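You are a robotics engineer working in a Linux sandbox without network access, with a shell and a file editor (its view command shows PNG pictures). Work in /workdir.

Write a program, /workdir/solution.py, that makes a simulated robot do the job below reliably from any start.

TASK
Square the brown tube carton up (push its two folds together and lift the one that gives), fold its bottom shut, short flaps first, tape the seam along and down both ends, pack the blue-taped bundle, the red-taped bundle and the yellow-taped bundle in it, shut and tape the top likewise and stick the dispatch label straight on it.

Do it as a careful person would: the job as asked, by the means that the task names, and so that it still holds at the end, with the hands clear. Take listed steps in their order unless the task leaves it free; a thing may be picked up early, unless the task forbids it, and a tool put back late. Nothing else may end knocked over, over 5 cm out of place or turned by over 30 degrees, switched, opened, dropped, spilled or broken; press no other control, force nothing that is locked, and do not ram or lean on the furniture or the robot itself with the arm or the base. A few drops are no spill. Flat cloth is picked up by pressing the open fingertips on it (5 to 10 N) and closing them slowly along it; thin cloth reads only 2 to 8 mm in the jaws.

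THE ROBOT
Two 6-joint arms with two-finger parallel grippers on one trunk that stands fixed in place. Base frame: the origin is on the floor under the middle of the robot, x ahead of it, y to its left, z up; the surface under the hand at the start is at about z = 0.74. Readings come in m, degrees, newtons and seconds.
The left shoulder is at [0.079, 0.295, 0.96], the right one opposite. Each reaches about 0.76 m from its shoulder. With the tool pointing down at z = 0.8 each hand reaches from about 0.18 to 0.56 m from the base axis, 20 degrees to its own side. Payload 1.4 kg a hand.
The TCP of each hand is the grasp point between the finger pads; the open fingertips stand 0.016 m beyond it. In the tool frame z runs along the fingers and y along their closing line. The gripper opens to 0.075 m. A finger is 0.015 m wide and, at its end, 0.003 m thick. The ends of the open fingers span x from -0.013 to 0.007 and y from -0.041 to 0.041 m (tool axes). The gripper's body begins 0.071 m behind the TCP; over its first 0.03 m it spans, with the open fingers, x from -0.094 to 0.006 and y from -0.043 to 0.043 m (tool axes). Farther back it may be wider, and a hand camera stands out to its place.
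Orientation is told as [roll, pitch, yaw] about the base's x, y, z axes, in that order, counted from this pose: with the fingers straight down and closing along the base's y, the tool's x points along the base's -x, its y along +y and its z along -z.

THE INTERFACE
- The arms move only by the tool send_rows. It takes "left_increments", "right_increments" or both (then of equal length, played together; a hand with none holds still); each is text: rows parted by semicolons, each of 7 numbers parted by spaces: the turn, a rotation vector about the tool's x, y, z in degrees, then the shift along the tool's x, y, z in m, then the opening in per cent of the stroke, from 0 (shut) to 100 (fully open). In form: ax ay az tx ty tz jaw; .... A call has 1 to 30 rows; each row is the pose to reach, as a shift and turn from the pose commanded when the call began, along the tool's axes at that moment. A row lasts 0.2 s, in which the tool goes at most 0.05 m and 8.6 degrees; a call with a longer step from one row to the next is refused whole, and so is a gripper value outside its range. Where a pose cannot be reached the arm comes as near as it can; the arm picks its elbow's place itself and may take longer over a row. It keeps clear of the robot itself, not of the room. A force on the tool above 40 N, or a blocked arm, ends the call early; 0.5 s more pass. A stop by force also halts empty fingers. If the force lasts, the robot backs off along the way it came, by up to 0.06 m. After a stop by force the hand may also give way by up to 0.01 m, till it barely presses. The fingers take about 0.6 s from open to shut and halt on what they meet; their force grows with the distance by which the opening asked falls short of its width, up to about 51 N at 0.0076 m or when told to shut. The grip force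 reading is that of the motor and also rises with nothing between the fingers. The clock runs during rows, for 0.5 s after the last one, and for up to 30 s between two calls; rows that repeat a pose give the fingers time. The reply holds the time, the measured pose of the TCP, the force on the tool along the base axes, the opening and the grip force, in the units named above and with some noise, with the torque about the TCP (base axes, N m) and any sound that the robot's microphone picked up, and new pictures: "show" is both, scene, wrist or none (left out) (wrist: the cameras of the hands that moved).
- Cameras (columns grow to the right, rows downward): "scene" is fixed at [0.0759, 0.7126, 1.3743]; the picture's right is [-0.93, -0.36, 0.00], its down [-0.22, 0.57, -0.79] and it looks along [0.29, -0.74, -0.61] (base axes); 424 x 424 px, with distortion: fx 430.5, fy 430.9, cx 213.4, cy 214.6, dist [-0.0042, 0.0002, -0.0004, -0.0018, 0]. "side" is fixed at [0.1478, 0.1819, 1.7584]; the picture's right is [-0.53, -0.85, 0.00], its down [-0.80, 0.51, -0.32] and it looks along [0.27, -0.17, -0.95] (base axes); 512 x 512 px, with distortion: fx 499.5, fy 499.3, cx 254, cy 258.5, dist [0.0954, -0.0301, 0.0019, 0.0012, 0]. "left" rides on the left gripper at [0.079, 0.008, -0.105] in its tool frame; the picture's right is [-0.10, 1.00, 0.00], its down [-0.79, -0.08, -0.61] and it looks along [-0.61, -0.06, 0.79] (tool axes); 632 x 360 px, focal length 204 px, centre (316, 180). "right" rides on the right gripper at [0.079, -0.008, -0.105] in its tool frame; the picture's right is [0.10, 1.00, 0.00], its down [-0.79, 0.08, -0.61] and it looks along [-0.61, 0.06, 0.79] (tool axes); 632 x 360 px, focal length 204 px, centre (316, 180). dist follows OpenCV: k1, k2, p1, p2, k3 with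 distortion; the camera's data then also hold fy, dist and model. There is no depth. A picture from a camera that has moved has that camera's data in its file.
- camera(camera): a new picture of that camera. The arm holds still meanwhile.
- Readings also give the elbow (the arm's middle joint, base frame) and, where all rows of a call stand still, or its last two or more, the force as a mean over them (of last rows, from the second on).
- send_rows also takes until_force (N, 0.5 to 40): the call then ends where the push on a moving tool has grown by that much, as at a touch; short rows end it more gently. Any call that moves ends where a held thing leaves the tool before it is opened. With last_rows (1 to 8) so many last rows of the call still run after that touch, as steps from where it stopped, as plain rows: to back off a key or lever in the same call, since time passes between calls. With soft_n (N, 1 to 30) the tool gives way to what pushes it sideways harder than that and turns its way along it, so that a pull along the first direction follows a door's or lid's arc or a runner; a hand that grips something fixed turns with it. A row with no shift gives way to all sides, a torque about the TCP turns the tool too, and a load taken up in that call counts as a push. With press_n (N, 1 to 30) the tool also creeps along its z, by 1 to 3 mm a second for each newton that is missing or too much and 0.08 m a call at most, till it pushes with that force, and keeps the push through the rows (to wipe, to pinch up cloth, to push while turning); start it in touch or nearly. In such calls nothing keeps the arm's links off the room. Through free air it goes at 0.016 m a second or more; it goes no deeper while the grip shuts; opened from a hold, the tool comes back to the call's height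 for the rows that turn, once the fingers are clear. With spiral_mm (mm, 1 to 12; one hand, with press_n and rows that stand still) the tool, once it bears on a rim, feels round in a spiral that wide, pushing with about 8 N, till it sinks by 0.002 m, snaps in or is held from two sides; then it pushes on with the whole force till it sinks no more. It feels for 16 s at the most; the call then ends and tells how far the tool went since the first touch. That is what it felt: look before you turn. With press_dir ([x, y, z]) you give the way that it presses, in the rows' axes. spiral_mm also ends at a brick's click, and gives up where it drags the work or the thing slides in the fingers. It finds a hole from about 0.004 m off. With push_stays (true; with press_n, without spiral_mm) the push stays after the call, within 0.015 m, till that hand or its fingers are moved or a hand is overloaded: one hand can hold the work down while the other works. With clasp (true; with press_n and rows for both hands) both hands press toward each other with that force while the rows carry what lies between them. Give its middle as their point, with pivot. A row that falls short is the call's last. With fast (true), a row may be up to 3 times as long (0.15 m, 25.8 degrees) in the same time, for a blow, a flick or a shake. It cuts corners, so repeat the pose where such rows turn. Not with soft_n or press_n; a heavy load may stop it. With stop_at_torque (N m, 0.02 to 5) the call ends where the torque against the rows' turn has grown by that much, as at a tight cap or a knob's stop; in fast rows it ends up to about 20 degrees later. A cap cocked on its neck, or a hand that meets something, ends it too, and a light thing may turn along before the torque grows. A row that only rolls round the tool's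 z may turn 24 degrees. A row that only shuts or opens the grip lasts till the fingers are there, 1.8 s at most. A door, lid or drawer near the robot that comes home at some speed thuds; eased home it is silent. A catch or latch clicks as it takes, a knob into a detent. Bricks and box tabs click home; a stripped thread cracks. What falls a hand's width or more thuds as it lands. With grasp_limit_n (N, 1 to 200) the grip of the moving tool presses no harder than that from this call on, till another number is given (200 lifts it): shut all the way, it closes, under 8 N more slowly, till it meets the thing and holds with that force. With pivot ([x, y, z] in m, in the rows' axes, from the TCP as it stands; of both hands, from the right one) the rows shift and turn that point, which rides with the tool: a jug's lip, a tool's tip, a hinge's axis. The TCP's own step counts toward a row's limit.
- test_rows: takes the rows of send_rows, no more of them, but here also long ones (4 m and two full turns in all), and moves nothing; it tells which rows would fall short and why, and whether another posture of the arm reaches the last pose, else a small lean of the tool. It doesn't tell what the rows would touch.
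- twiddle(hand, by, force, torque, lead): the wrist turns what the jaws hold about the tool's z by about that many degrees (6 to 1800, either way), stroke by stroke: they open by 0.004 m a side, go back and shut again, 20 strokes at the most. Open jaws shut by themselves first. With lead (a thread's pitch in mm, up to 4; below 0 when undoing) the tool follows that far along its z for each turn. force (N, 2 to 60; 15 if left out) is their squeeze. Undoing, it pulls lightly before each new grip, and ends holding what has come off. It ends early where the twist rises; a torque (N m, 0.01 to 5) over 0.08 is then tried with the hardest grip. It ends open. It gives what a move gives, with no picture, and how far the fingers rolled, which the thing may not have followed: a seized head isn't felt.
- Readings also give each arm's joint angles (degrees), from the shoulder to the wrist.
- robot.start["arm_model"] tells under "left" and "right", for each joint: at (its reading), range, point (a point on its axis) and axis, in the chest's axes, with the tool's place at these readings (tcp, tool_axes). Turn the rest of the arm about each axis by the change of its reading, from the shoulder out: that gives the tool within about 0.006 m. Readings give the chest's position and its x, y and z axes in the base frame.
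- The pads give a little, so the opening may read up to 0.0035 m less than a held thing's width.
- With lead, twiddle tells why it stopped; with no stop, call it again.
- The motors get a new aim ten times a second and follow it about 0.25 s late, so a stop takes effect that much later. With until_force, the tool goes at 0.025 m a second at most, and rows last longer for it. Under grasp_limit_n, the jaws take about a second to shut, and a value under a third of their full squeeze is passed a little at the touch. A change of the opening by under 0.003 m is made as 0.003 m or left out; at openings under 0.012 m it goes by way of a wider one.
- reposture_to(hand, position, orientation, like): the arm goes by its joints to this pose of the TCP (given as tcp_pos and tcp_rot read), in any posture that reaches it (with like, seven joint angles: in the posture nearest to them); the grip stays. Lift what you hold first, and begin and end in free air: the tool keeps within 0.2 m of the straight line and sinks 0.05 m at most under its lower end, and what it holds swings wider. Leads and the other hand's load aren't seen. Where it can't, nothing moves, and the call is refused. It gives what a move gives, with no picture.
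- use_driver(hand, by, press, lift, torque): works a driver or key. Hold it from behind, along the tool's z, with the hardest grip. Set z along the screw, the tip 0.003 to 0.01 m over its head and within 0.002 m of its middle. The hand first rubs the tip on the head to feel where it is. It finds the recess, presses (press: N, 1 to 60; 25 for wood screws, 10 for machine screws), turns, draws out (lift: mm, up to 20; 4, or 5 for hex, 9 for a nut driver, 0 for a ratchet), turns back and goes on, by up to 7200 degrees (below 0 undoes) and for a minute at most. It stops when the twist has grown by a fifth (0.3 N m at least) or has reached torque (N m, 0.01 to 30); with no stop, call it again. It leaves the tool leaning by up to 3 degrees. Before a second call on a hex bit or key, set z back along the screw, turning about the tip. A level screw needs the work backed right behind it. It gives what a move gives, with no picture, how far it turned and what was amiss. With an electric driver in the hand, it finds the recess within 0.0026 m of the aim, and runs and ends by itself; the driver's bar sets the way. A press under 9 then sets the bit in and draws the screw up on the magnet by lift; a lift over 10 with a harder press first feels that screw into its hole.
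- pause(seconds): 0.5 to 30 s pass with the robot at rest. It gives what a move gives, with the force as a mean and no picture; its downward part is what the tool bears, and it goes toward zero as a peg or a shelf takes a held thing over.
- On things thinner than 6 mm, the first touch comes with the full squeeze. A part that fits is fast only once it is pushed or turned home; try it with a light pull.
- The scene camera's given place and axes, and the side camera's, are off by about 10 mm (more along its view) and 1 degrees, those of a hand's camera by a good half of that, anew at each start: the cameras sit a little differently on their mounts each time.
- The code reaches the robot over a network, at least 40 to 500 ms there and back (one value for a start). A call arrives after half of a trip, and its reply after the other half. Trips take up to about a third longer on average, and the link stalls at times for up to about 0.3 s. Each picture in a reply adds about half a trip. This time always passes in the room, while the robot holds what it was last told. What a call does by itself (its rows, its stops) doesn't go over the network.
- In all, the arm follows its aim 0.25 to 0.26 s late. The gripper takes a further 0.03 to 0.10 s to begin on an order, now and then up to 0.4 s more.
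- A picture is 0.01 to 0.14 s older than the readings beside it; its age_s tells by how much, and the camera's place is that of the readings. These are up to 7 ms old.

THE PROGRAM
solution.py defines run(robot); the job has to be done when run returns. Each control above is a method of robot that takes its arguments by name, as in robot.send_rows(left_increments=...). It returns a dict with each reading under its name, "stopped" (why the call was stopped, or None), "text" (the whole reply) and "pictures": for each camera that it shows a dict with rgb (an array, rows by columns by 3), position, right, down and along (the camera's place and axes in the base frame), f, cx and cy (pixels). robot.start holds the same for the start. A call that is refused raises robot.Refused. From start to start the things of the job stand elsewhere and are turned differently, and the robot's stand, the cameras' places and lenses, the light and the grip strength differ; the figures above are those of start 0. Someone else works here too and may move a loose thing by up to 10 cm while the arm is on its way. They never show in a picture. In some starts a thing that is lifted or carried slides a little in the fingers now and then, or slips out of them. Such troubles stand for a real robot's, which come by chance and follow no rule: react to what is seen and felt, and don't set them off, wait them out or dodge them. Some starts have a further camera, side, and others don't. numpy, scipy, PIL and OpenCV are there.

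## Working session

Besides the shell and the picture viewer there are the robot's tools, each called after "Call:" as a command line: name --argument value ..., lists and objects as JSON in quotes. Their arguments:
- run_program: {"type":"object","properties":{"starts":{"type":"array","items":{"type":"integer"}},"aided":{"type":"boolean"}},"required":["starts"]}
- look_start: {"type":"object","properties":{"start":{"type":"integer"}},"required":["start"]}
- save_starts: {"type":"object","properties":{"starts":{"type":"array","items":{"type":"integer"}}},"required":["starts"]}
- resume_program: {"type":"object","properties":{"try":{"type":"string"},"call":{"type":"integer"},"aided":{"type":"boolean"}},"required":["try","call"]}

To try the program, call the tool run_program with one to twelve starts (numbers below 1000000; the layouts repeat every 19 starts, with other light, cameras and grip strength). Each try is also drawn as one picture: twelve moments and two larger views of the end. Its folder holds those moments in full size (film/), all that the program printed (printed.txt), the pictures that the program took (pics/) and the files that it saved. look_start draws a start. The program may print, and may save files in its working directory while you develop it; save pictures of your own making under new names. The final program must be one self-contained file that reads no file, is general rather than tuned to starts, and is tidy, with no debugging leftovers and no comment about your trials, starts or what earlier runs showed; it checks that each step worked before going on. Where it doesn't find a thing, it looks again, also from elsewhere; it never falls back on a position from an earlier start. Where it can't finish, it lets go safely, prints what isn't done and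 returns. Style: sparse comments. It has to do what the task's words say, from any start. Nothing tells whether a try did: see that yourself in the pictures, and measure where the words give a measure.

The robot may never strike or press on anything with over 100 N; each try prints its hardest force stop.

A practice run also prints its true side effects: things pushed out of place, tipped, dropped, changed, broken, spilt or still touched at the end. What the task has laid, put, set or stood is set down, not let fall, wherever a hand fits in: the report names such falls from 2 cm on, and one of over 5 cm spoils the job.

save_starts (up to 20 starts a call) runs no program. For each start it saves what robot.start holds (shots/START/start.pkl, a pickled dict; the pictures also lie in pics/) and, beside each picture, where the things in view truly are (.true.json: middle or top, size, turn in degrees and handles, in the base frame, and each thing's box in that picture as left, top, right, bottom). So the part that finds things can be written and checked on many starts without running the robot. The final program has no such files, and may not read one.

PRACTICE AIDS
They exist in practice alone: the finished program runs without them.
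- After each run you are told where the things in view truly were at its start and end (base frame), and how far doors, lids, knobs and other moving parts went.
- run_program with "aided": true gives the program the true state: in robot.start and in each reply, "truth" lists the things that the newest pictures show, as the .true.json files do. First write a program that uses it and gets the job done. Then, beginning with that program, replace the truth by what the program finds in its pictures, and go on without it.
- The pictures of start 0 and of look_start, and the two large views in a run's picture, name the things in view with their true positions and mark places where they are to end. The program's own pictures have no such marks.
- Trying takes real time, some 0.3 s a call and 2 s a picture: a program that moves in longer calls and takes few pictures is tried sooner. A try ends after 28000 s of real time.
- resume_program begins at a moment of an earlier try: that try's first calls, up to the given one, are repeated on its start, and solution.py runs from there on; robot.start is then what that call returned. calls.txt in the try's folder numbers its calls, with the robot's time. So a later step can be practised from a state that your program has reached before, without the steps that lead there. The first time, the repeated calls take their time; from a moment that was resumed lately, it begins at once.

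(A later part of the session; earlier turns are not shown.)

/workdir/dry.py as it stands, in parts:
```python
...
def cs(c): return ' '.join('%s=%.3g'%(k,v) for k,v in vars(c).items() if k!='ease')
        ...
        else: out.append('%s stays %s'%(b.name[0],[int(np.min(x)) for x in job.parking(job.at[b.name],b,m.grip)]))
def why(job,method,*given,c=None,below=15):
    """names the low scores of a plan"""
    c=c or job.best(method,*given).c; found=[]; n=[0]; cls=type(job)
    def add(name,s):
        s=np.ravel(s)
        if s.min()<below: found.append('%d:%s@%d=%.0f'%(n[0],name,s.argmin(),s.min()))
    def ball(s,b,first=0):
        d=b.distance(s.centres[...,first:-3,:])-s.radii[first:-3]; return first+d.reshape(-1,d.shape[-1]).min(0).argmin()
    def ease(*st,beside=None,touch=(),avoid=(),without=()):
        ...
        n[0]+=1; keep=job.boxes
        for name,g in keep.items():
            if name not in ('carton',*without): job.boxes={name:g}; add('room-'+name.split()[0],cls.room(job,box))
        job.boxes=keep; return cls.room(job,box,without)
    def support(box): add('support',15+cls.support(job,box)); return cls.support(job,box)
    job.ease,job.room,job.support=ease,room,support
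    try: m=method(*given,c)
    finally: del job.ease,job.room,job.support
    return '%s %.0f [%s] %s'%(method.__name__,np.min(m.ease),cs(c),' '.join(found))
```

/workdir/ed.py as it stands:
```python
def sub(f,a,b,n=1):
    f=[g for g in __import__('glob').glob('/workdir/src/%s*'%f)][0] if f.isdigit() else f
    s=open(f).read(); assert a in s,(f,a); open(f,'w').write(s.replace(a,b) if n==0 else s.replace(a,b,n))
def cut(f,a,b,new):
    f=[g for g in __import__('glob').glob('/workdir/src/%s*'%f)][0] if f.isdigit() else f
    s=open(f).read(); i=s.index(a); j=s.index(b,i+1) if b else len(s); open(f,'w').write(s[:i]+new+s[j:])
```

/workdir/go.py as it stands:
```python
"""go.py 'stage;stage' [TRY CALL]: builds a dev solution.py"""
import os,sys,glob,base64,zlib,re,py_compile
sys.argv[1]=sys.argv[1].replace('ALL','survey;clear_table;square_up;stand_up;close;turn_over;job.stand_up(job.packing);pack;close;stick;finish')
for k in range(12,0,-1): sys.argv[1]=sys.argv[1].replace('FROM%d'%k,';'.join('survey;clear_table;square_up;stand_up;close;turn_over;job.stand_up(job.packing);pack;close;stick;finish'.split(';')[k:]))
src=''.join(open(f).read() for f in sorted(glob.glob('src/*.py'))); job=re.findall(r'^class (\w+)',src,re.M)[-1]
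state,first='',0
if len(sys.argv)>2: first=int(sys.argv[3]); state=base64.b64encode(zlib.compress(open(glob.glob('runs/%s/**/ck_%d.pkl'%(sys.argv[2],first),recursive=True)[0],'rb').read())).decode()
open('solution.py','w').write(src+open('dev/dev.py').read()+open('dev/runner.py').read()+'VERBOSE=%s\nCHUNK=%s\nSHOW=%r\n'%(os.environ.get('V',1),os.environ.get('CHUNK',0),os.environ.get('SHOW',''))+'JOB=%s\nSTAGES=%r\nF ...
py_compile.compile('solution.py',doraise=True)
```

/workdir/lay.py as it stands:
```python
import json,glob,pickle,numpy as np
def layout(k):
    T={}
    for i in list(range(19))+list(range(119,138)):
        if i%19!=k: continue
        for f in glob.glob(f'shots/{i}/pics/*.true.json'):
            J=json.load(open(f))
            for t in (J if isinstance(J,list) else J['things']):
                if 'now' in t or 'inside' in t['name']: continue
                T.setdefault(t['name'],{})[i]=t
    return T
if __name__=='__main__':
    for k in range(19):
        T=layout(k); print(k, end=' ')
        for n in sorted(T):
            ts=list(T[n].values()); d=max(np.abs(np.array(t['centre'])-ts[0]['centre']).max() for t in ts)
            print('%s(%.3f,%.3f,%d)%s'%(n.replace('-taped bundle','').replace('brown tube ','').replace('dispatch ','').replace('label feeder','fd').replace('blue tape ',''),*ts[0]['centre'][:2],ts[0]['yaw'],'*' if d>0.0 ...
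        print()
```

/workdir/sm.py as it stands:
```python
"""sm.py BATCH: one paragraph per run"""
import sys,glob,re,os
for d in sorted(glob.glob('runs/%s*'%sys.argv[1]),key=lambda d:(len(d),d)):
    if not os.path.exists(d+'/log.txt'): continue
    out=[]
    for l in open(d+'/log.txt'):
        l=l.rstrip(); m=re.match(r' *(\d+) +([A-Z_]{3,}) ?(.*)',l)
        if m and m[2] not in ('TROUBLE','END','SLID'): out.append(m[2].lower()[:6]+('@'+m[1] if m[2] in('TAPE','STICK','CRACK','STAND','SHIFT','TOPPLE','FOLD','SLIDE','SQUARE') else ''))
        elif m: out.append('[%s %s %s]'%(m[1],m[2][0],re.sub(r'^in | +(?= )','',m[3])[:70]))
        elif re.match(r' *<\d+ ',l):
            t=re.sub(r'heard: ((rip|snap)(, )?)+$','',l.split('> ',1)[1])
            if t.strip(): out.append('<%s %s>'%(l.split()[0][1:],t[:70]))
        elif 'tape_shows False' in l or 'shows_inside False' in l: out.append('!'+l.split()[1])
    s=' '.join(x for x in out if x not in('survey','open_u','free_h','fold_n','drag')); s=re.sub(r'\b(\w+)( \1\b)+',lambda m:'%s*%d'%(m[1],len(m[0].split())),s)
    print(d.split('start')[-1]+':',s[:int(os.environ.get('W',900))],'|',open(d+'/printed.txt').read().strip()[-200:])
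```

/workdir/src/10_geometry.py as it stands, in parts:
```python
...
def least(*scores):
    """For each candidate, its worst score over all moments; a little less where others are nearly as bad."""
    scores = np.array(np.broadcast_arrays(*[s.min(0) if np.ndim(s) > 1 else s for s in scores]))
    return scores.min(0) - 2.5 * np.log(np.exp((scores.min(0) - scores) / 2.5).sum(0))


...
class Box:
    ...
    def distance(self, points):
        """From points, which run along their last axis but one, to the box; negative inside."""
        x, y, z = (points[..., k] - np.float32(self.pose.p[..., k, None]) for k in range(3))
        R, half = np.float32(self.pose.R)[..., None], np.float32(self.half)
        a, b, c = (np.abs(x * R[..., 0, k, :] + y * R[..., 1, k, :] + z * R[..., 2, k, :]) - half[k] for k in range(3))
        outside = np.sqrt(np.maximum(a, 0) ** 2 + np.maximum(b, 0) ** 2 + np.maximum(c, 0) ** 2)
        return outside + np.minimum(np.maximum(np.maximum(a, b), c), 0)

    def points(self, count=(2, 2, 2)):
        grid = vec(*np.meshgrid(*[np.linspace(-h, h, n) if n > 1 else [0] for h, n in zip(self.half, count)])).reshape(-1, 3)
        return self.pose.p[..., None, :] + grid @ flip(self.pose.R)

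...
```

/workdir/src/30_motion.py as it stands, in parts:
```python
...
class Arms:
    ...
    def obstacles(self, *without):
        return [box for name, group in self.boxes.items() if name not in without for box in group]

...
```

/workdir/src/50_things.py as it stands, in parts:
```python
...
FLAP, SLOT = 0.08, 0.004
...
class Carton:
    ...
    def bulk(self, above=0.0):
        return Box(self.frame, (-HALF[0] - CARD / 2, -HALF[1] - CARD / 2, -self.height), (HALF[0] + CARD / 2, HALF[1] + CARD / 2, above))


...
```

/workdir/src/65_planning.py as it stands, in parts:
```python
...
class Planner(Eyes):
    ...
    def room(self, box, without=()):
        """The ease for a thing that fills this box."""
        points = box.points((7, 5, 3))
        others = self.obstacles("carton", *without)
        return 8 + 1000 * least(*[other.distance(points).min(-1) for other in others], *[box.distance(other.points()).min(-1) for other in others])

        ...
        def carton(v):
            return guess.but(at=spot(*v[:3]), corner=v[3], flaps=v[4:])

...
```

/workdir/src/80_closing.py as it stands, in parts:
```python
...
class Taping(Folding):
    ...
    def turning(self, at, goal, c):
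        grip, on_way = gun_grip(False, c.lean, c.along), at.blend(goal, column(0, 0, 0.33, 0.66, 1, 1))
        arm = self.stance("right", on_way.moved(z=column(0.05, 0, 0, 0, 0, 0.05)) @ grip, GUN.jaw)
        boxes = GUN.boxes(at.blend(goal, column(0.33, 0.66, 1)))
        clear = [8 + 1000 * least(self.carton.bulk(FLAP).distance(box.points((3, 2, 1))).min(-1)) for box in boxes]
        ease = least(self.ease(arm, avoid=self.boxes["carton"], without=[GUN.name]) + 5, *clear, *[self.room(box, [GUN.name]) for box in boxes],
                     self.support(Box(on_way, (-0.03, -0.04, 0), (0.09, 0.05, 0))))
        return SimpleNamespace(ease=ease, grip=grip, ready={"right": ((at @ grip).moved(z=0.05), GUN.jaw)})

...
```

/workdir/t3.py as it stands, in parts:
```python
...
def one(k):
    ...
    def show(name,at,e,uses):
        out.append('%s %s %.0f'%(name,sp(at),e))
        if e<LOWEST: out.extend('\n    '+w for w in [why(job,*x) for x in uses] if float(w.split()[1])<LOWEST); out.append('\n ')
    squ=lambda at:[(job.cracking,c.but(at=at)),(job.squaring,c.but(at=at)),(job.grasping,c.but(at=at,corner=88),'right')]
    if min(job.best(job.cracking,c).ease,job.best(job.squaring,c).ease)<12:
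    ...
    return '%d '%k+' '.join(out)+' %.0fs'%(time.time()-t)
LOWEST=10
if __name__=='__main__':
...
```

```bash
cd /workdir && grep -n "1000 \* least" src/*.py | cut -c1-80; cat > /tmp/e.py <<'E'
from ed import *
sub('65','''        points = box.points((7, 5, 3))
        others = self.obstacles("carton", *without)
        return 8 + 1000 * least(*[other.distance(points).min(-1) for other in others], *[box.distance(other.points()).min(-1) for other in others])''',
'''        points = box.points((7, 5, 3))
        gaps = [np.minimum(other.distance(points).min(-1), box.distance(other.points()).min(-1)) for other in self.obstacles("carton", *without)]
        return least(*[8 + 1000 * gap for gap in gaps])''')
sub('80','8 + 1000 * least(self.carton.bulk(FLAP).distance(box.points((3, 2, 1))).min(-1))','8 + 1000 * self.carton.bulk(FLAP).distance(box.points((3, 2, 1))).min(-1)')
sub('dry.py',"return '%s %.0f [%s] %s'%(method.__name__,np.min(m.ease),cs(c),' '.join(found))","return '%s %.0f %s%s'%(method.__name__,np.min(m.ease),'[%s] '%cs(c) if PARAMS else '',' '.join(sorted(found,key=lambda f:float(f.split('=')[1]))[:4]))")
sub('dry.py','def why(','PARAMS=0\ndef why(')
sub('t3.py','LOWEST=10','LOWEST=0')
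sub('t3.py',"'\\n    '+w","'{'+w+'}'")
sub('t3.py',"; out.append('\\n ')","")
E
PYTHONPATH=. python3 /tmp/e.py; export OMP_NUM_THREADS=1; python3 t3.py 0 10 3 11 8 9 12 13 14 4 2>&1 | cut -c1-900 | head -c 8000
```

```text
src/65_planning.py:60:        return 8 + 1000 * least(*[other.distance(points).m
src/80_closing.py:158:        clear = [8 + 1000 * least(self.carton.bulk(FLAP).d
0 sq (0.33 0.11 -92) -3 {cracking -4 1:R.5-label1@0=-3 1:R.5-label0@1=-0 1:L.23-leaflet0@0=1 2:L.23-leaflet0@0=1} fold (0.37 0.02 87) 17 tape (0.39 0.12 172) 28 gun (0.31 -0.44 65) 66 topple (0.37 -0.05 -178) 48 fold (0.42 0.04 86) 3 tape (0.40 -0.05 146) 4 label right (0.40 -0.05 146) 24 back (0.34 -0.45 5) 55 59s
10 sq (0.35 0.19 -93) 8 fold (0.37 0.02 86) 18 tape (0.36 -0.17 119) 19 gun (0.28 -0.49 58) 56 topple (0.35 -0.12 178) 0 fold (0.38 -0.01 78) 4 tape (0.36 -0.16 115) 14 label right (0.36 -0.16 115) -11 {labelling -11 1:R.16-avoid0@0=-11 2:Rq4@0=1} back (0.34 -0.50 5) 52 59s
3 sq (0.48 0.13 -73) 12 fold (0.41 0.13 104) 8 tape (0.51 0.04 158) 36 gun (0.57 -0.15 75) -22 {turning -22 1:Rreach@0=-27 4:support@0=1 1:R.20-table@1=10} topple (0.45 0.10 179) 11 fold (0.46 0.11 96) 4 tape (0.46 0.13 170) 20 label left (0.46 0.13 170) 15 back (0.78 -0.09 53) -22 {turning -22 1:Rreach@5=-27 4:support@0=1 1:R.20-table@4=10} 64s
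11 sq (0.48 0.13 -72) 12 fold (0.42 0.14 107) -0 tape (0.50 0.08 160) 26 gun (0.62 -0.14 67) 5 topple (0.47 0.10 -178) -2 {shifting -2 2:support@0=-12 1:Lq4@0=14} fold (0.46 0.12 98) 2 tape (0.49 0.11 165) 20 label left (0.49 0.11 165) -20 {labelling -20 1:L.16-avoid0@0=-20 1:Lreach@1=-1} back (0.78 -0.07 50) 5 62s
8 sq (0.33 0.14 -91) 9 fold (0.36 0.02 87) 18 tape (0.41 0.08 169) 34 gun (0.34 -0.37 66) 55 topple (0.36 -0.07 177) 48 fold (0.39 0.00 80) 3 tape (0.42 0.01 158) 12 label left (0.42 0.01 158) 19 back (0.34 -0.40 5) 18 61s
9 sq (0.34 0.09 -89) 12 fold (0.36 0.01 85) 18 tape (0.38 -0.21 122) 32 topple (0.37 -0.13 179) 29 fold (0.41 0.02 83) 4 tape (0.38 -0.18 120) 20 label right (0.38 -0.18 120) 18 back (0.34 -0.60 5) 74 56s
12 sq (0.34 0.08 -88) 12 fold (0.35 0.01 84) 18 tape (0.38 -0.19 125) 32 topple (0.37 -0.13 178) 40 fold (0.40 0.02 82) 3 tape (0.39 -0.16 120) 20 label right (0.39 -0.16 120) 19 back (0.34 -0.60 5) 66 62s
13 sq (0.34 0.10 -88) 12 fold (0.36 0.01 85) 18 tape (0.37 -0.21 136) 27 topple (0.36 -0.12 180) 39 fold (0.40 0.02 82) 4 tape (0.37 -0.19 119) 20 label right (0.37 -0.19 119) 20 back (0.34 -0.60 5) 70 59s
14 sq (0.32 0.07 -90) 11 fold (0.36 0.01 85) 18 tape (0.41 -0.20 129) 37 gun (0.33 -0.48 44) 52 topple (0.35 -0.19 173) 37 fold (0.39 0.00 80) 3 tape (0.39 -0.18 123) 20 label right (0.39 -0.18 123) 4 back (0.34 -0.48 5) 60 71s
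4 sq (0.36 0.12 -82) 12 fold (0.36 0.01 86) 18 tape (0.45 -0.11 143) 47 gun (0.44 -0.40 56) 52 topple (0.42 -0.10 178) 50 fold (0.40 0.01 82) 4 tape (0.46 -0.05 146) 23 label right (0.46 -0.05 146) 1 back (0.44 -0.40 5) 53 64s
```

```bash
cd /workdir && python3 go.py ALL && echo built
```

```text
built
```

Call:
run_program --starts '[0,1,2,4,9,10,11,17]' --aided true

```text
start 0: the program ran to its end; ended at 429 s after 292 calls; force stops 0; side effects: none; picture: runs/105_start0/film.png
truly, at the start (base frame, m): brown tube carton middle [0.345, -0.054, 0.742], turned -101.0 degrees; blue-taped bundle middle [0.341, 0.131, 0.758], turned -95.0 degrees; brown tube carton inside top [0.301, -0.046, 0.823], turned -101.0 degrees; red-taped bundle middle [0.407, 0.256, 0.758], turned -101.0 degrees; yellow-taped bundle middle [0.415, 0.342, 0.758], turned 91.0 degrees; dispatch label middle [0.518, -0.234, 0.815], turned -88.0 degrees; brown tube carton left wall middle [0.352, -0.015, 0.748], turned to 2.0 degrees (shut 90.0, open 0.0); brown tube carton front bottom flap middle [0.255, -0.037, 0.742], turned to 0.0 degrees (shut 90.0, open 0.0); brown tube carton left bottom flap middle [0.267, 0.002, 0.748], turned to 0.0 degrees (shut 90.0, open 0.0); brown tube carton back wall middle [0.315, -0.211, 0.751], turned to 178.0 degrees (shut 90.0, open 0.0); brown tube carton front top flap middle [0.434, -0.071, 0.742], turned to 0.0 degrees (shut 90.0, open 0.0); brown tube carton left top flap middle [0.438, -0.031, 0.748], turned to 0.0 degrees (shut 90.0, open 0.0); brown tube carton back bottom flap middle [0.225, -0.194, 0.751], turned to 0.0 degrees (shut 90.0, open 0.0); brown tube carton back top flap middle [0.404, -0.228, 0.751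], turned to 0.0 degrees (shut 90.0, open 0.0); label feeder middle [0.543, -0.233, 0.777], turned -88.0 degrees; leaflet middle [0.652, 0.084, 0.873], turned -92.0 degrees
truly, at the end (base frame, m): brown tube carton middle [0.313, 0.233, 0.742], turned -90.0 degrees; blue-taped bundle middle [0.259, 0.554, 0.758], turned 23.0 degrees; brown tube carton inside top [0.268, 0.233, 0.824], turned -90.0 degrees; red-taped bundle middle [0.321, 0.619, 0.758], turned -157.0 degrees; yellow-taped bundle middle [0.388, 0.685, 0.758], turned 23.0 degrees; dispatch label middle [0.518, -0.234, 0.815], turned -88.0 degrees; brown tube carton back wall middle [0.314, 0.073, 0.752], turned to 177.8 degrees (shut 90.0, open 0.0); brown tube carton back bottom flap middle [0.222, 0.073, 0.752], turned to 0.0 degrees (shut 90.0, open 0.0); brown tube carton left bottom flap middle [0.225, 0.273, 0.749], turned to -0.1 degrees (shut 90.0, open 0.0); brown tube carton left wall middle [0.313, 0.273, 0.749], turned to 2.2 degrees (shut 90.0, open 0.0); brown tube carton front bottom flap middle [0.222, 0.233, 0.742], turned to 0.5 degrees (shut 90.0, open 0.0); brown tube carton back top flap middle [0.405, 0.074, 0.753], turned to -1.0 degrees (shut 90.0, open 0.0); brown tube carton left top flap middle [0.4, 0.274, 0.749], turned to 0.7 degrees (shut 90.0, open 0.0); brown tube carton front top flap middle [0.404, 0.234, 0.742], turned to -0.4 degrees (shut 90.0, open 0.0); leaflet middle [0.652, 0.084, 0.873], turned -92.0 degrees; label feeder middle [0.544, -0.233, 0.777], turned -88.0 degrees
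truly, parts that move: brown tube carton left wall turns from 90 (shut) to 0 (open) degrees: 2 at the start, 2 to 26.2 on the way, 2.2 at the end; brown tube carton front bottom flap turns from 90 (shut) to 0 (open) degrees: 0 at the start, 0 to 0.8 on the way, 0.5 at the end; brown tube carton left bottom flap turns from 90 (shut) to 0 (open) degrees: 0 at the start, -0.1 to 0 on the way, -0.1 at the end; brown tube carton back wall turns from 90 (shut) to 0 (open) degrees: 178 at the start, 153.8 to 178 on the way, 177.8 at the end; brown tube carton front top flap turns from 90 (shut) to 0 (open) degrees: 0 at the start, -2 to 0.1 on the way, -0.4 at the end; brown tube carton left top flap turns from 90 (shut) to 0 (open) degrees: 0 at the start, 0 to 3.5 on the way, 0.7 at the end; brown tube carton back bottom flap turns from 90 (shut) to 0 (open) degrees: 0 at the start, 0 to 0 on the way, 0 at the end; brown tube carton back top flap turns from 90 (shut) to 0 (open) degrees: 0 at the start, -1 to 0.5 on the way, -1 at the end
TROUBLE square_up there is no room for the arms

start 1: the program ran to its end; ended at 575 s after 281 calls; force stops 0; side effects: none; picture: runs/105_start1/film.png
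truly, at the start (base frame, m): brown tube carton middle [0.331, -0.141, 0.742], turned -77.0 degrees; blue-taped bundle middle [0.366, 0.041, 0.758], turned -94.0 degrees; brown tube carton inside top [0.287, -0.151, 0.823], turned -77.0 degrees; red-taped bundle middle [0.408, 0.126, 0.758], turned -92.0 degrees; yellow-taped bundle middle [0.42, 0.266, 0.758], turned 133.0 degrees; dispatch label middle [0.587, -0.348, 0.815], turned -93.0 degrees; brown tube carton back wall middle [0.366, -0.297, 0.751], turned to 178.0 degrees (shut 90.0, open 0.0); brown tube carton back bottom flap middle [0.277, -0.317, 0.751], turned to 0.0 degrees (shut 90.0, open 0.0); brown tube carton front bottom flap middle [0.241, -0.161, 0.742], turned to 0.0 degrees (shut 90.0, open 0.0); brown tube carton left wall middle [0.322, -0.102, 0.748], turned to 2.0 degrees (shut 90.0, open 0.0); brown tube carton left bottom flap middle [0.236, -0.121, 0.748], turned to 0.0 degrees (shut 90.0, open 0.0); brown tube carton back top flap middle [0.455, -0.276, 0.751], turned to 0.0 degrees (shut 90.0, open 0.0); brown tube carton front top flap middle [0.42, -0.12, 0.742], turned to 0.0 degrees (shut 90.0, open 0.0); brown tube carton left top flap middle [0.407, -0.082, 0.748], turned to 0.0 degrees (shut 90.0, open 0.0); label feeder middle [0.613, -0.349, 0.777], turned -93.0 degrees; blue tape gun middle [0.393, -0.548, 0.769], turned 5.0 degrees
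truly, at the end (base frame, m): brown tube carton middle [0.327, 0.048, 0.871], turned -104.0 degrees; blue-taped bundle middle [0.289, 0.553, 0.758], turned 23.0 degrees; brown tube carton inside top [0.407, 0.028, 0.916], turned -104.0 degrees; red-taped bundle middle [0.348, 0.622, 0.758], turned 22.0 degrees; yellow-taped bundle middle [0.417, 0.679, 0.758], turned 21.0 degrees; dispatch label middle [0.587, -0.348, 0.815], turned -93.0 degrees; brown tube carton front bottom flap middle [0.327, 0.048, 0.963], turned to -1.4 degrees (shut 90.0, open 0.0); brown tube carton left bottom flap middle [0.425, 0.109, 0.94], turned to 58.4 degrees (shut 90.0, open 0.0); brown tube carton right bottom flap middle [0.385, -0.066, 0.946], turned to 47.3 degrees (shut 90.0, open 0.0); brown tube carton back bottom flap middle [0.485, -0.001, 0.963], turned to -1.5 degrees (shut 90.0, open 0.0); brown tube carton right wall middle [0.376, -0.095, 0.871], turned to 86.6 degrees (shut 90.0, open 0.0); brown tube carton left wall middle [0.435, 0.142, 0.871], turned to 86.6 degrees (shut 90.0, open 0.0); brown tube carton back wall middle [0.484, -0.001, 0.871], turned to 93.4 degrees (shut 90.0, open 0.0); brown tube carton right top flap middle [0.376, -0.094, 0.784], turned to 1.1 degrees (shut 90.0, open 0.0); brown tube carton left top flap middle [0.435, 0.141, 0.784], turned to 1.2 degrees (shut 90.0, open 0.0); brown tube carton front top flap middle [0.328, 0.048, 0.78], turned to 1.1 degrees (shut 90.0, open 0.0)
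truly, parts that move: brown tube carton back wall turns from 90 (shut) to 0 (open) degrees: 178 at the start, 56.6 to 178 on the way, 93.4 at the end; brown tube carton back bottom flap turns from 90 (shut) to 0 (open) degrees: 0 at the start, -10.7 to 4.8 on the way, -1.5 at the end; brown tube carton front bottom flap turns from 90 (shut) to 0 (open) degrees: 0 at the start, -1.4 to 0.6 on the way, -1.4 at the end; brown tube carton left wall turns from 90 (shut) to 0 (open) degrees: 2 at the start, 2 to 123.4 on the way, 86.6 at the end; brown tube carton left bottom flap turns from 90 (shut) to 0 (open) degrees: 0 at the start, 0 to 112.3 on the way, 58.4 at the end; brown tube carton back top flap turns from 90 (shut) to 0 (open) degrees: 0 at the start, -0.9 to 0.6 on the way, 0.5 at the end; brown tube carton front top flap turns from 90 (shut) to 0 (open) degrees: 0 at the start, -1.3 to 3.8 on the way, 1.1 at the end; brown tube carton left top flap turns from 90 (shut) to 0 (open) degrees: 0 at the start, 0 to 2.9 on the way, 1.2 at the end
TROUBLE close there is no room for the arms

start 2: the program ran to its end; ended at 1379 s after 765 calls; force stops 0; side effects: tc bundle1 was dropped, not set down; red-taped bundle was let fall 27 cm into its place; picture: runs/105_start2/film.png
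truly, at the start (base frame, m): brown tube carton middle [0.389, -0.238, 0.742], turned -90.0 degrees; blue-taped bundle middle [0.552, -0.115, 0.758], turned 7.0 degrees; brown tube carton inside top [0.344, -0.237, 0.823], turned -90.0 degrees; red-taped bundle middle [0.377, 0.029, 0.758], turned -84.0 degrees; yellow-taped bundle middle [0.332, 0.158, 0.758], turned -116.0 degrees; dispatch label middle [0.56, -0.427, 0.815], turned -106.0 degrees; brown tube carton back bottom flap middle [0.297, -0.397, 0.751], turned to 0.0 degrees (shut 90.0, open 0.0); brown tube carton back wall middle [0.388, -0.397, 0.751], turned to 178.0 degrees (shut 90.0, open 0.0); brown tube carton front bottom flap middle [0.298, -0.237, 0.742], turned to 0.0 degrees (shut 90.0, open 0.0); brown tube carton left bottom flap middle [0.302, -0.197, 0.748], turned to 0.0 degrees (shut 90.0, open 0.0); brown tube carton left wall middle [0.389, -0.197, 0.748], turned to 2.0 degrees (shut 90.0, open 0.0); brown tube carton back top flap middle [0.479, -0.398, 0.751], turned to 0.0 degrees (shut 90.0, open 0.0); brown tube carton front top flap middle [0.48, -0.238, 0.742], turned to 0.0 degrees (shut 90.0, open 0.0); brown tube carton left top flap middle [0.477, -0.198, 0.748], turned to 0.0 degrees (shut 90.0, open 0.0); blue tape gun middle [0.393, -0.598, 0.769], turned 5.0 degrees; label feeder middle [0.585, -0.434, 0.777], turned -106.0 degrees
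truly, at the end (base frame, m): brown tube carton middle [0.316, 0.016, 0.792], turned 84.0 degrees; blue-taped bundle middle [0.369, 0.004, 0.765], turned 166.0 degrees; brown tube carton inside top [0.397, 0.008, 0.748], turned 84.0 degrees; red-taped bundle middle [0.43, -0.003, 0.765], turned 169.0 degrees; yellow-taped bundle middle [0.427, 0.666, 0.758], turned -157.0 degrees; dispatch label middle [0.56, -0.427, 0.815], turned -106.0 degrees; brown tube carton right top flap middle [0.409, 0.129, 0.88], turned to 0.8 degrees (shut 90.0, open 0.0); brown tube carton front top flap middle [0.316, 0.016, 0.884], turned to 0.9 degrees (shut 90.0, open 0.0); brown tube carton left top flap middle [0.385, -0.113, 0.88], turned to 0.9 degrees (shut 90.0, open 0.0); brown tube carton back top flap middle [0.479, 0.0, 0.884], turned to -0.3 degrees (shut 90.0, open 0.0); brown tube carton right wall middle [0.41, 0.129, 0.792], turned to 89.8 degrees (shut 90.0, open 0.0); brown tube carton left wall middle [0.385, -0.113, 0.792], turned to 89.8 degrees (shut 90.0, open 0.0); brown tube carton right bottom flap middle [0.405, 0.089, 0.745], turned to 89.7 degrees (shut 90.0, open 0.0); brown tube carton left bottom flap middle [0.389, -0.073, 0.745], turned to 89.7 degrees (shut 90.0, open 0.0); brown tube carton back wall middle [0.479, 0.0, 0.792], turned to 90.2 degrees (shut 90.0, open 0.0); brown tube carton front bottom flap middle [0.356, 0.012, 0.742], turned to 90.0 degrees (shut 90.0, open 0.0)
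truly, parts that move: brown tube carton back bottom flap turns from 90 (shut) to 0 (open) degrees: 0 at the start, -9.3 to 90.3 on the way, 90 at the end; brown tube carton back wall turns from 90 (shut) to 0 (open) degrees: 178 at the start, 57.2 to 178 on the way, 90.2 at the end; brown tube carton front bottom flap turns from 90 (shut) to 0 (open) degrees: 0 at the start, -29.9 to 90.3 on the way, 90 at the end; brown tube carton left bottom flap turns from 90 (shut) to 0 (open) degrees: 0 at the start, -0.3 to 131.7 on the way, 89.7 at the end; brown tube carton left wall turns from 90 (shut) to 0 (open) degrees: 2 at the start, 2 to 122.8 on the way, 89.8 at the end; brown tube carton back top flap turns from 90 (shut) to 0 (open) degrees: 0 at the start, -6 to 2.4 on the way, -0.3 at the end; brown tube carton front top flap turns from 90 (shut) to 0 (open) degrees: 0 at the start, -5.7 to 3.9 on the way, 0.9 at the end; brown tube carton left top flap turns from 90 (shut) to 0 (open) degrees: 0 at the start, 0 to 3 on the way, 0.9 at the end
TROUBLE pack there is no room for the arms

start 4: the program ran to its end; ended at 690 s after 368 calls; force stops 0; side effects: none; picture: runs/105_start4/film.png
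truly, at the start (base frame, m): brown tube carton middle [0.343, -0.011, 0.742], turned -71.0 degrees; blue-taped bundle middle [0.445, 0.186, 0.758], turned -94.0 degrees; brown tube carton inside top [0.301, -0.025, 0.823], turned -71.0 degrees; red-taped bundle middle [0.477, 0.265, 0.758], turned -89.0 degrees; yellow-taped bundle middle [0.498, 0.382, 0.758], turned 109.0 degrees; dispatch label middle [0.705, -0.185, 0.815], turned -101.0 degrees; brown tube carton front bottom flap middle [0.256, -0.04, 0.742], turned to 0.0 degrees (shut 90.0, open 0.0); brown tube carton left bottom flap middle [0.247, -0.001, 0.748], turned to 0.0 degrees (shut 90.0, open 0.0); brown tube carton left wall middle [0.33, 0.027, 0.748], turned to 2.0 degrees (shut 90.0, open 0.0); brown tube carton back bottom flap middle [0.308, -0.192, 0.751], turned to 0.0 degrees (shut 90.0, open 0.0); brown tube carton back wall middle [0.394, -0.162, 0.751], turned to 178.0 degrees (shut 90.0, open 0.0); brown tube carton left top flap middle [0.413, 0.055, 0.748], turned to 0.0 degrees (shut 90.0, open 0.0); brown tube carton front top flap middle [0.429, 0.019, 0.742], turned to 0.0 degrees (shut 90.0, open 0.0); brown tube carton back top flap middle [0.481, -0.133, 0.751], turned to 0.0 degrees (shut 90.0, open 0.0); blue tape gun middle [0.443, -0.398, 0.769], turned 5.0 degrees
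truly, at the end (base frame, m): brown tube carton middle [0.421, -0.147, 0.871], turned -48.0 degrees; blue-taped bundle middle [0.421, 0.499, 0.758], turned -107.0 degrees; brown tube carton inside top [0.482, -0.093, 0.916], turned -48.0 degrees; red-taped bundle middle [0.431, 0.582, 0.758], turned -108.0 degrees; yellow-taped bundle middle [0.437, 0.666, 0.758], turned -108.0 degrees; dispatch label middle [0.705, -0.185, 0.815], turned -101.0 degrees; brown tube carton front bottom flap middle [0.432, -0.137, 0.96], turned to 21.1 degrees (shut 90.0, open 0.0); brown tube carton left bottom flap middle [0.428, -0.031, 0.921], turned to 85.8 degrees (shut 90.0, open 0.0); brown tube carton left wall middle [0.401, -0.001, 0.871], turned to 90.4 degrees (shut 90.0, open 0.0); brown tube carton back bottom flap middle [0.526, -0.052, 0.957], turned to 31.9 degrees (shut 90.0, open 0.0); brown tube carton right bottom flap middle [0.535, -0.153, 0.922], turned to 84.4 degrees (shut 90.0, open 0.0); brown tube carton back wall middle [0.542, -0.038, 0.871], turned to 89.6 degrees (shut 90.0, open 0.0); brown tube carton left top flap middle [0.401, -0.002, 0.784], turned to 1.1 degrees (shut 90.0, open 0.0); brown tube carton right wall middle [0.562, -0.183, 0.871], turned to 90.4 degrees (shut 90.0, open 0.0); brown tube carton front top flap middle [0.42, -0.147, 0.78], turned to -0.8 degrees (shut 90.0, open 0.0); brown tube carton back top flap middle [0.542, -0.038, 0.78], turned to 1.3 degrees (shut 90.0, open 0.0)
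truly, parts that move: brown tube carton front bottom flap turns from 90 (shut) to 0 (open) degrees: 0 at the start, -6.4 to 54 on the way, 21.1 at the end; brown tube carton left bottom flap turns from 90 (shut) to 0 (open) degrees: 0 at the start, 0 to 129.2 on the way, 85.8 at the end; brown tube carton left wall turns from 90 (shut) to 0 (open) degrees: 2 at the start, 2 to 124.3 on the way, 90.4 at the end; brown tube carton back bottom flap turns from 90 (shut) to 0 (open) degrees: 0 at the start, -8.3 to 54.1 on the way, 31.9 at the end; brown tube carton back wall turns from 90 (shut) to 0 (open) degrees: 178 at the start, 55.7 to 178 on the way, 89.6 at the end; brown tube carton left top flap turns from 90 (shut) to 0 (open) degrees: 0 at the start, 0 to 2.4 on the way, 1.1 at the end; brown tube carton front top flap turns from 90 (shut) to 0 (open) degrees: 0 at the start, -1.2 to 1.5 on the way, -0.8 at the end; brown tube carton back top flap turns from 90 (shut) to 0 (open) degrees: 0 at the start, -0.6 to 12.3 on the way, 1.3 at the end
TROUBLE close there is no room for the arms

start 9: the program ran to its end; ended at 923 s after 433 calls; force stops 0; side effects: none; picture: runs/105_start9/film.png
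truly, at the start (base frame, m): brown tube carton middle [0.253, -0.202, 0.742], turned -90.0 degrees; blue-taped bundle middle [0.388, -0.02, 0.758], turned -97.0 degrees; brown tube carton inside top [0.208, -0.202, 0.823], turned -90.0 degrees; red-taped bundle middle [0.38, 0.065, 0.758], turned -90.0 degrees; yellow-taped bundle middle [0.444, 0.207, 0.758], turned 140.0 degrees; dispatch label middle [0.524, -0.435, 0.815], turned -92.0 degrees; brown tube carton back wall middle [0.252, -0.362, 0.751], turned to 178.0 degrees (shut 90.0, open 0.0); brown tube carton back top flap middle [0.343, -0.362, 0.751], turned to 0.0 degrees (shut 90.0, open 0.0); brown tube carton front top flap middle [0.344, -0.203, 0.742], turned to 0.0 degrees (shut 90.0, open 0.0); brown tube carton left wall middle [0.253, -0.162, 0.748], turned to 2.0 degrees (shut 90.0, open 0.0); brown tube carton left top flap middle [0.34, -0.162, 0.748], turned to 0.0 degrees (shut 90.0, open 0.0); brown tube carton back bottom flap middle [0.161, -0.362, 0.751], turned to 0.0 degrees (shut 90.0, open 0.0); brown tube carton front bottom flap middle [0.161, -0.202, 0.742], turned to 0.0 degrees (shut 90.0, open 0.0); brown tube carton left bottom flap middle [0.165, -0.162, 0.748], turned to 0.0 degrees (shut 90.0, open 0.0); label feeder middle [0.55, -0.436, 0.777], turned -92.0 degrees; blue tape gun middle [0.343, -0.598, 0.769], turned 5.0 degrees
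truly, at the end (base frame, m): brown tube carton middle [0.409, 0.097, 0.871], turned -44.0 degrees; blue-taped bundle middle [0.272, 0.558, 0.758], turned 21.0 degrees; brown tube carton inside top [0.467, 0.155, 0.916], turned -44.0 degrees; dispatch label middle [0.524, -0.435, 0.815], turned -92.0 degrees; brown tube carton front bottom flap middle [0.411, 0.099, 0.963], turned to 3.0 degrees (shut 90.0, open 0.0); brown tube carton left bottom flap middle [0.408, 0.215, 0.919], turned to 88.5 degrees (shut 90.0, open 0.0); brown tube carton back bottom flap middle [0.499, 0.195, 0.948], turned to 51.0 degrees (shut 90.0, open 0.0); brown tube carton left wall middle [0.378, 0.242, 0.871], turned to 91.6 degrees (shut 90.0, open 0.0); brown tube carton right bottom flap middle [0.522, 0.099, 0.921], turned to 85.9 degrees (shut 90.0, open 0.0); brown tube carton back wall middle [0.521, 0.217, 0.871], turned to 88.4 degrees (shut 90.0, open 0.0); brown tube carton right wall middle [0.552, 0.072, 0.871], turned to 91.6 degrees (shut 90.0, open 0.0); brown tube carton left top flap middle [0.379, 0.242, 0.784], turned to 1.0 degrees (shut 90.0, open 0.0); brown tube carton front top flap middle [0.409, 0.097, 0.78], turned to 0.0 degrees (shut 90.0, open 0.0); brown tube carton back top flap middle [0.52, 0.216, 0.78], turned to 1.6 degrees (shut 90.0, open 0.0); brown tube carton right top flap middle [0.551, 0.072, 0.784], turned to 1.4 degrees (shut 90.0, open 0.0)
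truly, parts that move: brown tube carton back wall turns from 90 (shut) to 0 (open) degrees: 178 at the start, 55.1 to 178 on the way, 88.4 at the end; brown tube carton back top flap turns from 90 (shut) to 0 (open) degrees: 0 at the start, -2.4 to 11.8 on the way, 1.6 at the end; brown tube carton front top flap turns from 90 (shut) to 0 (open) degrees: 0 at the start, -2 to 4.3 on the way, 0 at the end; brown tube carton left wall turns from 90 (shut) to 0 (open) degrees: 2 at the start, 2 to 124.9 on the way, 91.6 at the end; brown tube carton left top flap turns from 90 (shut) to 0 (open) degrees: 0 at the start, 0 to 2.7 on the way, 1 at the end; brown tube carton back bottom flap turns from 90 (shut) to 0 (open) degrees: 0 at the start, -10 to 90.4 on the way, 51 at the end; brown tube carton front bottom flap turns from 90 (shut) to 0 (open) degrees: 0 at the start, -17.7 to 54.2 on the way, 3 at the end; brown tube carton left bottom flap turns from 90 (shut) to 0 (open) degrees: 0 at the start, 0 to 139.1 on the way, 88.5 at the end
TROUBLE close there is no room for the arms

start 10: the program ran to its end; ended at 843 s after 419 calls; force stops 0; side effects: none; picture: runs/105_start10/film.png
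truly, at the start (base frame, m): brown tube carton middle [0.321, -0.119, 0.742], turned -99.0 degrees; blue-taped bundle middle [0.36, 0.103, 0.758], turned -88.0 degrees; brown tube carton inside top [0.277, -0.112, 0.823], turned -99.0 degrees; red-taped bundle middle [0.38, 0.165, 0.758], turned -90.0 degrees; yellow-taped bundle middle [0.323, 0.317, 0.758], turned -22.0 degrees; dispatch label middle [0.517, -0.321, 0.815], turned -99.0 degrees; brown tube carton front top flap middle [0.412, -0.134, 0.742], turned to 0.0 degrees (shut 90.0, open 0.0); brown tube carton left top flap middle [0.414, -0.094, 0.748], turned to 0.0 degrees (shut 90.0, open 0.0); brown tube carton left wall middle [0.328, -0.08, 0.748], turned to 2.0 degrees (shut 90.0, open 0.0); brown tube carton back wall middle [0.296, -0.277, 0.751], turned to 178.0 degrees (shut 90.0, open 0.0); brown tube carton back top flap middle [0.386, -0.292, 0.751], turned to 0.0 degrees (shut 90.0, open 0.0); brown tube carton front bottom flap middle [0.231, -0.105, 0.742], turned to 0.0 degrees (shut 90.0, open 0.0); brown tube carton left bottom flap middle [0.241, -0.066, 0.748], turned to 0.0 degrees (shut 90.0, open 0.0); brown tube carton back bottom flap middle [0.206, -0.263, 0.751], turned to 0.0 degrees (shut 90.0, open 0.0); label feeder middle [0.542, -0.325, 0.777], turned -99.0 degrees; leaflet middle [0.61, -0.017, 0.873], turned -92.0 degrees
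truly, at the end (base frame, m): brown tube carton middle [0.26, 0.089, 0.793], turned 81.0 degrees; blue-taped bundle middle [0.38, 0.328, 0.758], turned -91.0 degrees; brown tube carton inside top [0.341, 0.076, 0.748], turned 81.0 degrees; red-taped bundle middle [0.356, 0.627, 0.758], turned 21.0 degrees; yellow-taped bundle middle [0.424, 0.677, 0.758], turned -160.0 degrees; dispatch label middle [0.517, -0.321, 0.815], turned -99.0 degrees; brown tube carton left top flap middle [0.322, -0.044, 0.88], turned to 0.9 degrees (shut 90.0, open 0.0); brown tube carton front top flap middle [0.261, 0.089, 0.884], turned to 1.0 degrees (shut 90.0, open 0.0); brown tube carton right top flap middle [0.36, 0.196, 0.88], turned to 0.6 degrees (shut 90.0, open 0.0); brown tube carton back top flap middle [0.421, 0.063, 0.884], turned to 1.1 degrees (shut 90.0, open 0.0); brown tube carton left wall middle [0.322, -0.044, 0.793], turned to 89.8 degrees (shut 90.0, open 0.0); brown tube carton right wall middle [0.36, 0.196, 0.793], turned to 89.8 degrees (shut 90.0, open 0.0); brown tube carton left bottom flap middle [0.328, -0.004, 0.746], turned to 89.7 degrees (shut 90.0, open 0.0); brown tube carton back wall middle [0.422, 0.063, 0.792], turned to 90.2 degrees (shut 90.0, open 0.0); brown tube carton front bottom flap middle [0.3, 0.082, 0.742], turned to 89.9 degrees (shut 90.0, open 0.0); brown tube carton right bottom flap middle [0.354, 0.156, 0.746], turned to 89.7 degrees (shut 90.0, open 0.0)
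truly, parts that move: brown tube carton front top flap turns from 90 (shut) to 0 (open) degrees: 0 at the start, -6 to 3.9 on the way, 1 at the end; brown tube carton left top flap turns from 90 (shut) to 0 (open) degrees: 0 at the start, 0 to 1 on the way, 0.9 at the end; brown tube carton left wall turns from 90 (shut) to 0 (open) degrees: 2 at the start, 2 to 135 on the way, 89.8 at the end; brown tube carton back wall turns from 90 (shut) to 0 (open) degrees: 178 at the start, 45 to 178 on the way, 90.2 at the end; brown tube carton back top flap turns from 90 (shut) to 0 (open) degrees: 0 at the start, -0.3 to 1.4 on the way, 1.1 at the end; brown tube carton front bottom flap turns from 90 (shut) to 0 (open) degrees: 0 at the start, -6.7 to 90.3 on the way, 89.9 at the end; brown tube carton left bottom flap turns from 90 (shut) to 0 (open) degrees: 0 at the start, 0 to 132.4 on the way, 89.7 at the end; brown tube carton back bottom flap turns from 90 (shut) to 0 (open) degrees: 0 at the start, -9.1 to 90.3 on the way, 89.9 at the end
TROUBLE pack there is no room for the arms

start 11: the program ran to its end; ended at 124 s after 73 calls; force stops 0; side effects: none; picture: runs/105_start11/film.png
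truly, at the start (base frame, m): brown tube carton middle [0.424, 0.156, 0.742], turned -45.0 degrees; blue-taped bundle middle [0.343, 0.336, 0.758], turned -46.0 degrees; brown tube carton inside top [0.393, 0.124, 0.823], turned -45.0 degrees; red-taped bundle middle [0.293, 0.385, 0.758], turned -45.0 degrees; yellow-taped bundle middle [0.22, 0.469, 0.758], turned 139.0 degrees; dispatch label middle [0.732, 0.166, 0.815], turned -45.0 degrees; brown tube carton left bottom flap middle [0.334, 0.122, 0.748], turned to 0.0 degrees (shut 90.0, open 0.0); brown tube carton front bottom flap middle [0.36, 0.091, 0.742], turned to 0.0 degrees (shut 90.0, open 0.0); brown tube carton left wall middle [0.396, 0.184, 0.748], turned to 2.0 degrees (shut 90.0, open 0.0); brown tube carton back bottom flap middle [0.473, -0.022, 0.751], turned to 0.0 degrees (shut 90.0, open 0.0); brown tube carton left top flap middle [0.458, 0.246, 0.748], turned to 0.0 degrees (shut 90.0, open 0.0); brown tube carton back wall middle [0.537, 0.043, 0.751], turned to 178.0 degrees (shut 90.0, open 0.0); brown tube carton front top flap middle [0.489, 0.22, 0.742], turned to 0.0 degrees (shut 90.0, open 0.0); brown tube carton back top flap middle [0.602, 0.107, 0.751], turned to 0.0 degrees (shut 90.0, open 0.0); leaflet middle [0.611, 0.483, 0.873], turned -45.0 degrees
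truly, at the end (base frame, m): brown tube carton middle [0.424, 0.156, 0.742], turned -45.0 degrees; blue-taped bundle middle [0.343, 0.336, 0.758], turned -46.0 degrees; brown tube carton inside top [0.393, 0.124, 0.823], turned -45.0 degrees; red-taped bundle middle [0.293, 0.385, 0.758], turned -45.0 degrees; yellow-taped bundle middle [0.22, 0.469, 0.758], turned 139.0 degrees; dispatch label middle [0.732, 0.166, 0.815], turned -45.0 degrees; brown tube carton left bottom flap middle [0.334, 0.122, 0.748], turned to 0.0 degrees (shut 90.0, open 0.0); brown tube carton front bottom flap middle [0.36, 0.091, 0.742], turned to 0.0 degrees (shut 90.0, open 0.0); brown tube carton left wall middle [0.396, 0.184, 0.748], turned to 2.0 degrees (shut 90.0, open 0.0); brown tube carton back bottom flap middle [0.473, -0.022, 0.751], turned to 0.0 degrees (shut 90.0, open 0.0); brown tube carton left top flap middle [0.458, 0.246, 0.748], turned to 0.0 degrees (shut 90.0, open 0.0); brown tube carton back wall middle [0.537, 0.043, 0.751], turned to 178.0 degrees (shut 90.0, open 0.0); brown tube carton front top flap middle [0.489, 0.22, 0.742], turned to 0.0 degrees (shut 90.0, open 0.0); brown tube carton right bottom flap middle [0.504, -0.048, 0.745], turned to -0.0 degrees (shut 90.0, open 0.0); brown tube carton back top flap middle [0.602, 0.107, 0.751], turned to 0.0 degrees (shut 90.0, open 0.0)
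truly, parts that move: brown tube carton left bottom flap turns from 90 (shut) to 0 (open) degrees: 0 at the start, 0 to 0 on the way, 0 at the end; brown tube carton front bottom flap turns from 90 (shut) to 0 (open) degrees: 0 at the start, 0 to 0 on the way, 0 at the end; brown tube carton left wall turns from 90 (shut) to 0 (open) degrees: 2 at the start, 2 to 2 on the way, 2 at the end; brown tube carton back bottom flap turns from 90 (shut) to 0 (open) degrees: 0 at the start, 0 to 0 on the way, 0 at the end; brown tube carton left top flap turns from 90 (shut) to 0 (open) degrees: 0 at the start, 0 to 0 on the way, 0 at the end; brown tube carton back wall turns from 90 (shut) to 0 (open) degrees: 178 at the start, 178 to 178 on the way, 178 at the end; brown tube carton front top flap turns from 90 (shut) to 0 (open) degrees: 0 at the start, 0 to 0 on the way, 0 at the end; brown tube carton back top flap turns from 90 (shut) to 0 (open) degrees: 0 at the start, 0 to 0 on the way, 0 at the end
TROUBLE survey not found: tape gun

start 17: the program ran to its end; ended at 1049 s after 578 calls; force stops 0; side effects: none; picture: runs/105_start17/film.png
truly, at the start (base frame, m): brown tube carton middle [0.36, -0.09, 0.742], turned -90.0 degrees; blue-taped bundle middle [0.376, 0.097, 0.758], turned -97.0 degrees; brown tube carton inside top [0.315, -0.09, 0.823], turned -90.0 degrees; red-taped bundle middle [0.348, 0.184, 0.758], turned 96.0 degrees; yellow-taped bundle middle [0.426, 0.324, 0.758], turned 135.0 degrees; dispatch label middle [0.585, -0.3, 0.815], turned -90.0 degrees; brown tube carton front bottom flap middle [0.269, -0.09, 0.742], turned to 0.0 degrees (shut 90.0, open 0.0); brown tube carton left bottom flap middle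 [0.273, -0.05, 0.748], turned to 0.0 degrees (shut 90.0, open 0.0); brown tube carton left wall middle [0.36, -0.05, 0.748], turned to 2.0 degrees (shut 90.0, open 0.0); brown tube carton back bottom flap middle [0.269, -0.25, 0.751], turned to 0.0 degrees (shut 90.0, open 0.0); brown tube carton back wall middle [0.36, -0.25, 0.751], turned to 178.0 degrees (shut 90.0, open 0.0); brown tube carton right bottom flap middle [0.272, -0.29, 0.745], turned to -0.0 degrees (shut 90.0, open 0.0); brown tube carton front top flap middle [0.451, -0.09, 0.742], turned to 0.0 degrees (shut 90.0, open 0.0); brown tube carton left top flap middle [0.447, -0.05, 0.748], turned to 0.0 degrees (shut 90.0, open 0.0); brown tube carton right wall middle [0.36, -0.29, 0.745], turned to 2.0 degrees (shut 90.0, open 0.0); brown tube carton back top flap middle [0.451, -0.25, 0.751], turned to 0.0 degrees (shut 90.0, open 0.0)
truly, at the end (base frame, m): brown tube carton middle [0.278, -0.13, 0.871], turned -29.0 degrees; blue-taped bundle middle [0.389, 0.503, 0.758], turned -106.0 degrees; brown tube carton inside top [0.318, -0.059, 0.916], turned -29.0 degrees; red-taped bundle middle [0.402, 0.588, 0.758], turned 74.0 degrees; yellow-taped bundle middle [0.409, 0.679, 0.758], turned -106.0 degrees; dispatch label middle [0.585, -0.3, 0.815], turned -90.0 degrees; brown tube carton back bottom flap middle [0.348, -0.004, 0.958], turned to 28.4 degrees (shut 90.0, open 0.0); blue tape gun middle [0.415, -0.367, 0.769], turned 117.0 degrees; brown tube carton left bottom flap middle [0.247, -0.02, 0.922], turned to 84.2 degrees (shut 90.0, open 0.0); brown tube carton front bottom flap middle [0.286, -0.116, 0.959], turned to 24.5 degrees (shut 90.0, open 0.0); brown tube carton right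 bottom flap middle [0.389, -0.098, 0.922], turned to 84.9 degrees (shut 90.0, open 0.0); brown tube carton back wall middle [0.358, 0.013, 0.871], turned to 90.3 degrees (shut 90.0, open 0.0); brown tube carton left wall middle [0.211, 0.0, 0.871], turned to 89.7 degrees (shut 90.0, open 0.0); brown tube carton right wall middle [0.425, -0.117, 0.871], turned to 89.7 degrees (shut 90.0, open 0.0); brown tube carton back top flap middle [0.357, 0.012, 0.78], turned to 0.5 degrees (shut 90.0, open 0.0); brown tube carton left top flap middle [0.212, 0.0, 0.784], turned to 0.8 degrees (shut 90.0, open 0.0)
truly, parts that move: brown tube carton front bottom flap turns from 90 (shut) to 0 (open) degrees: 0 at the start, -11.5 to 54.1 on the way, 24.5 at the end; brown tube carton left bottom flap turns from 90 (shut) to 0 (open) degrees: 0 at the start, -0.2 to 131.7 on the way, 84.2 at the end; brown tube carton left wall turns from 90 (shut) to 0 (open) degrees: 2 at the start, 2 to 123.2 on the way, 89.7 at the end; brown tube carton back bottom flap turns from 90 (shut) to 0 (open) degrees: 0 at the start, -10.5 to 60.8 on the way, 28.4 at the end; brown tube carton back wall turns from 90 (shut) to 0 (open) degrees: 178 at the start, 56.8 to 178 on the way, 90.3 at the end; brown tube carton right bottom flap turns from 90 (shut) to 0 (open) degrees: -0 at the start, -0 to 106.2 on the way, 84.9 at the end; brown tube carton front top flap turns from 90 (shut) to 0 (open) degrees: 0 at the start, -1.2 to 4.5 on the way, 0.4 at the end; brown tube carton left top flap turns from 90 (shut) to 0 (open) degrees: 0 at the start, 0 to 2.4 on the way, 0.8 at the end
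TROUBLE close a move was cut short (stopped in row 6 (right hand): the held thing left the tool; the commanded pose is now the measured one)
```

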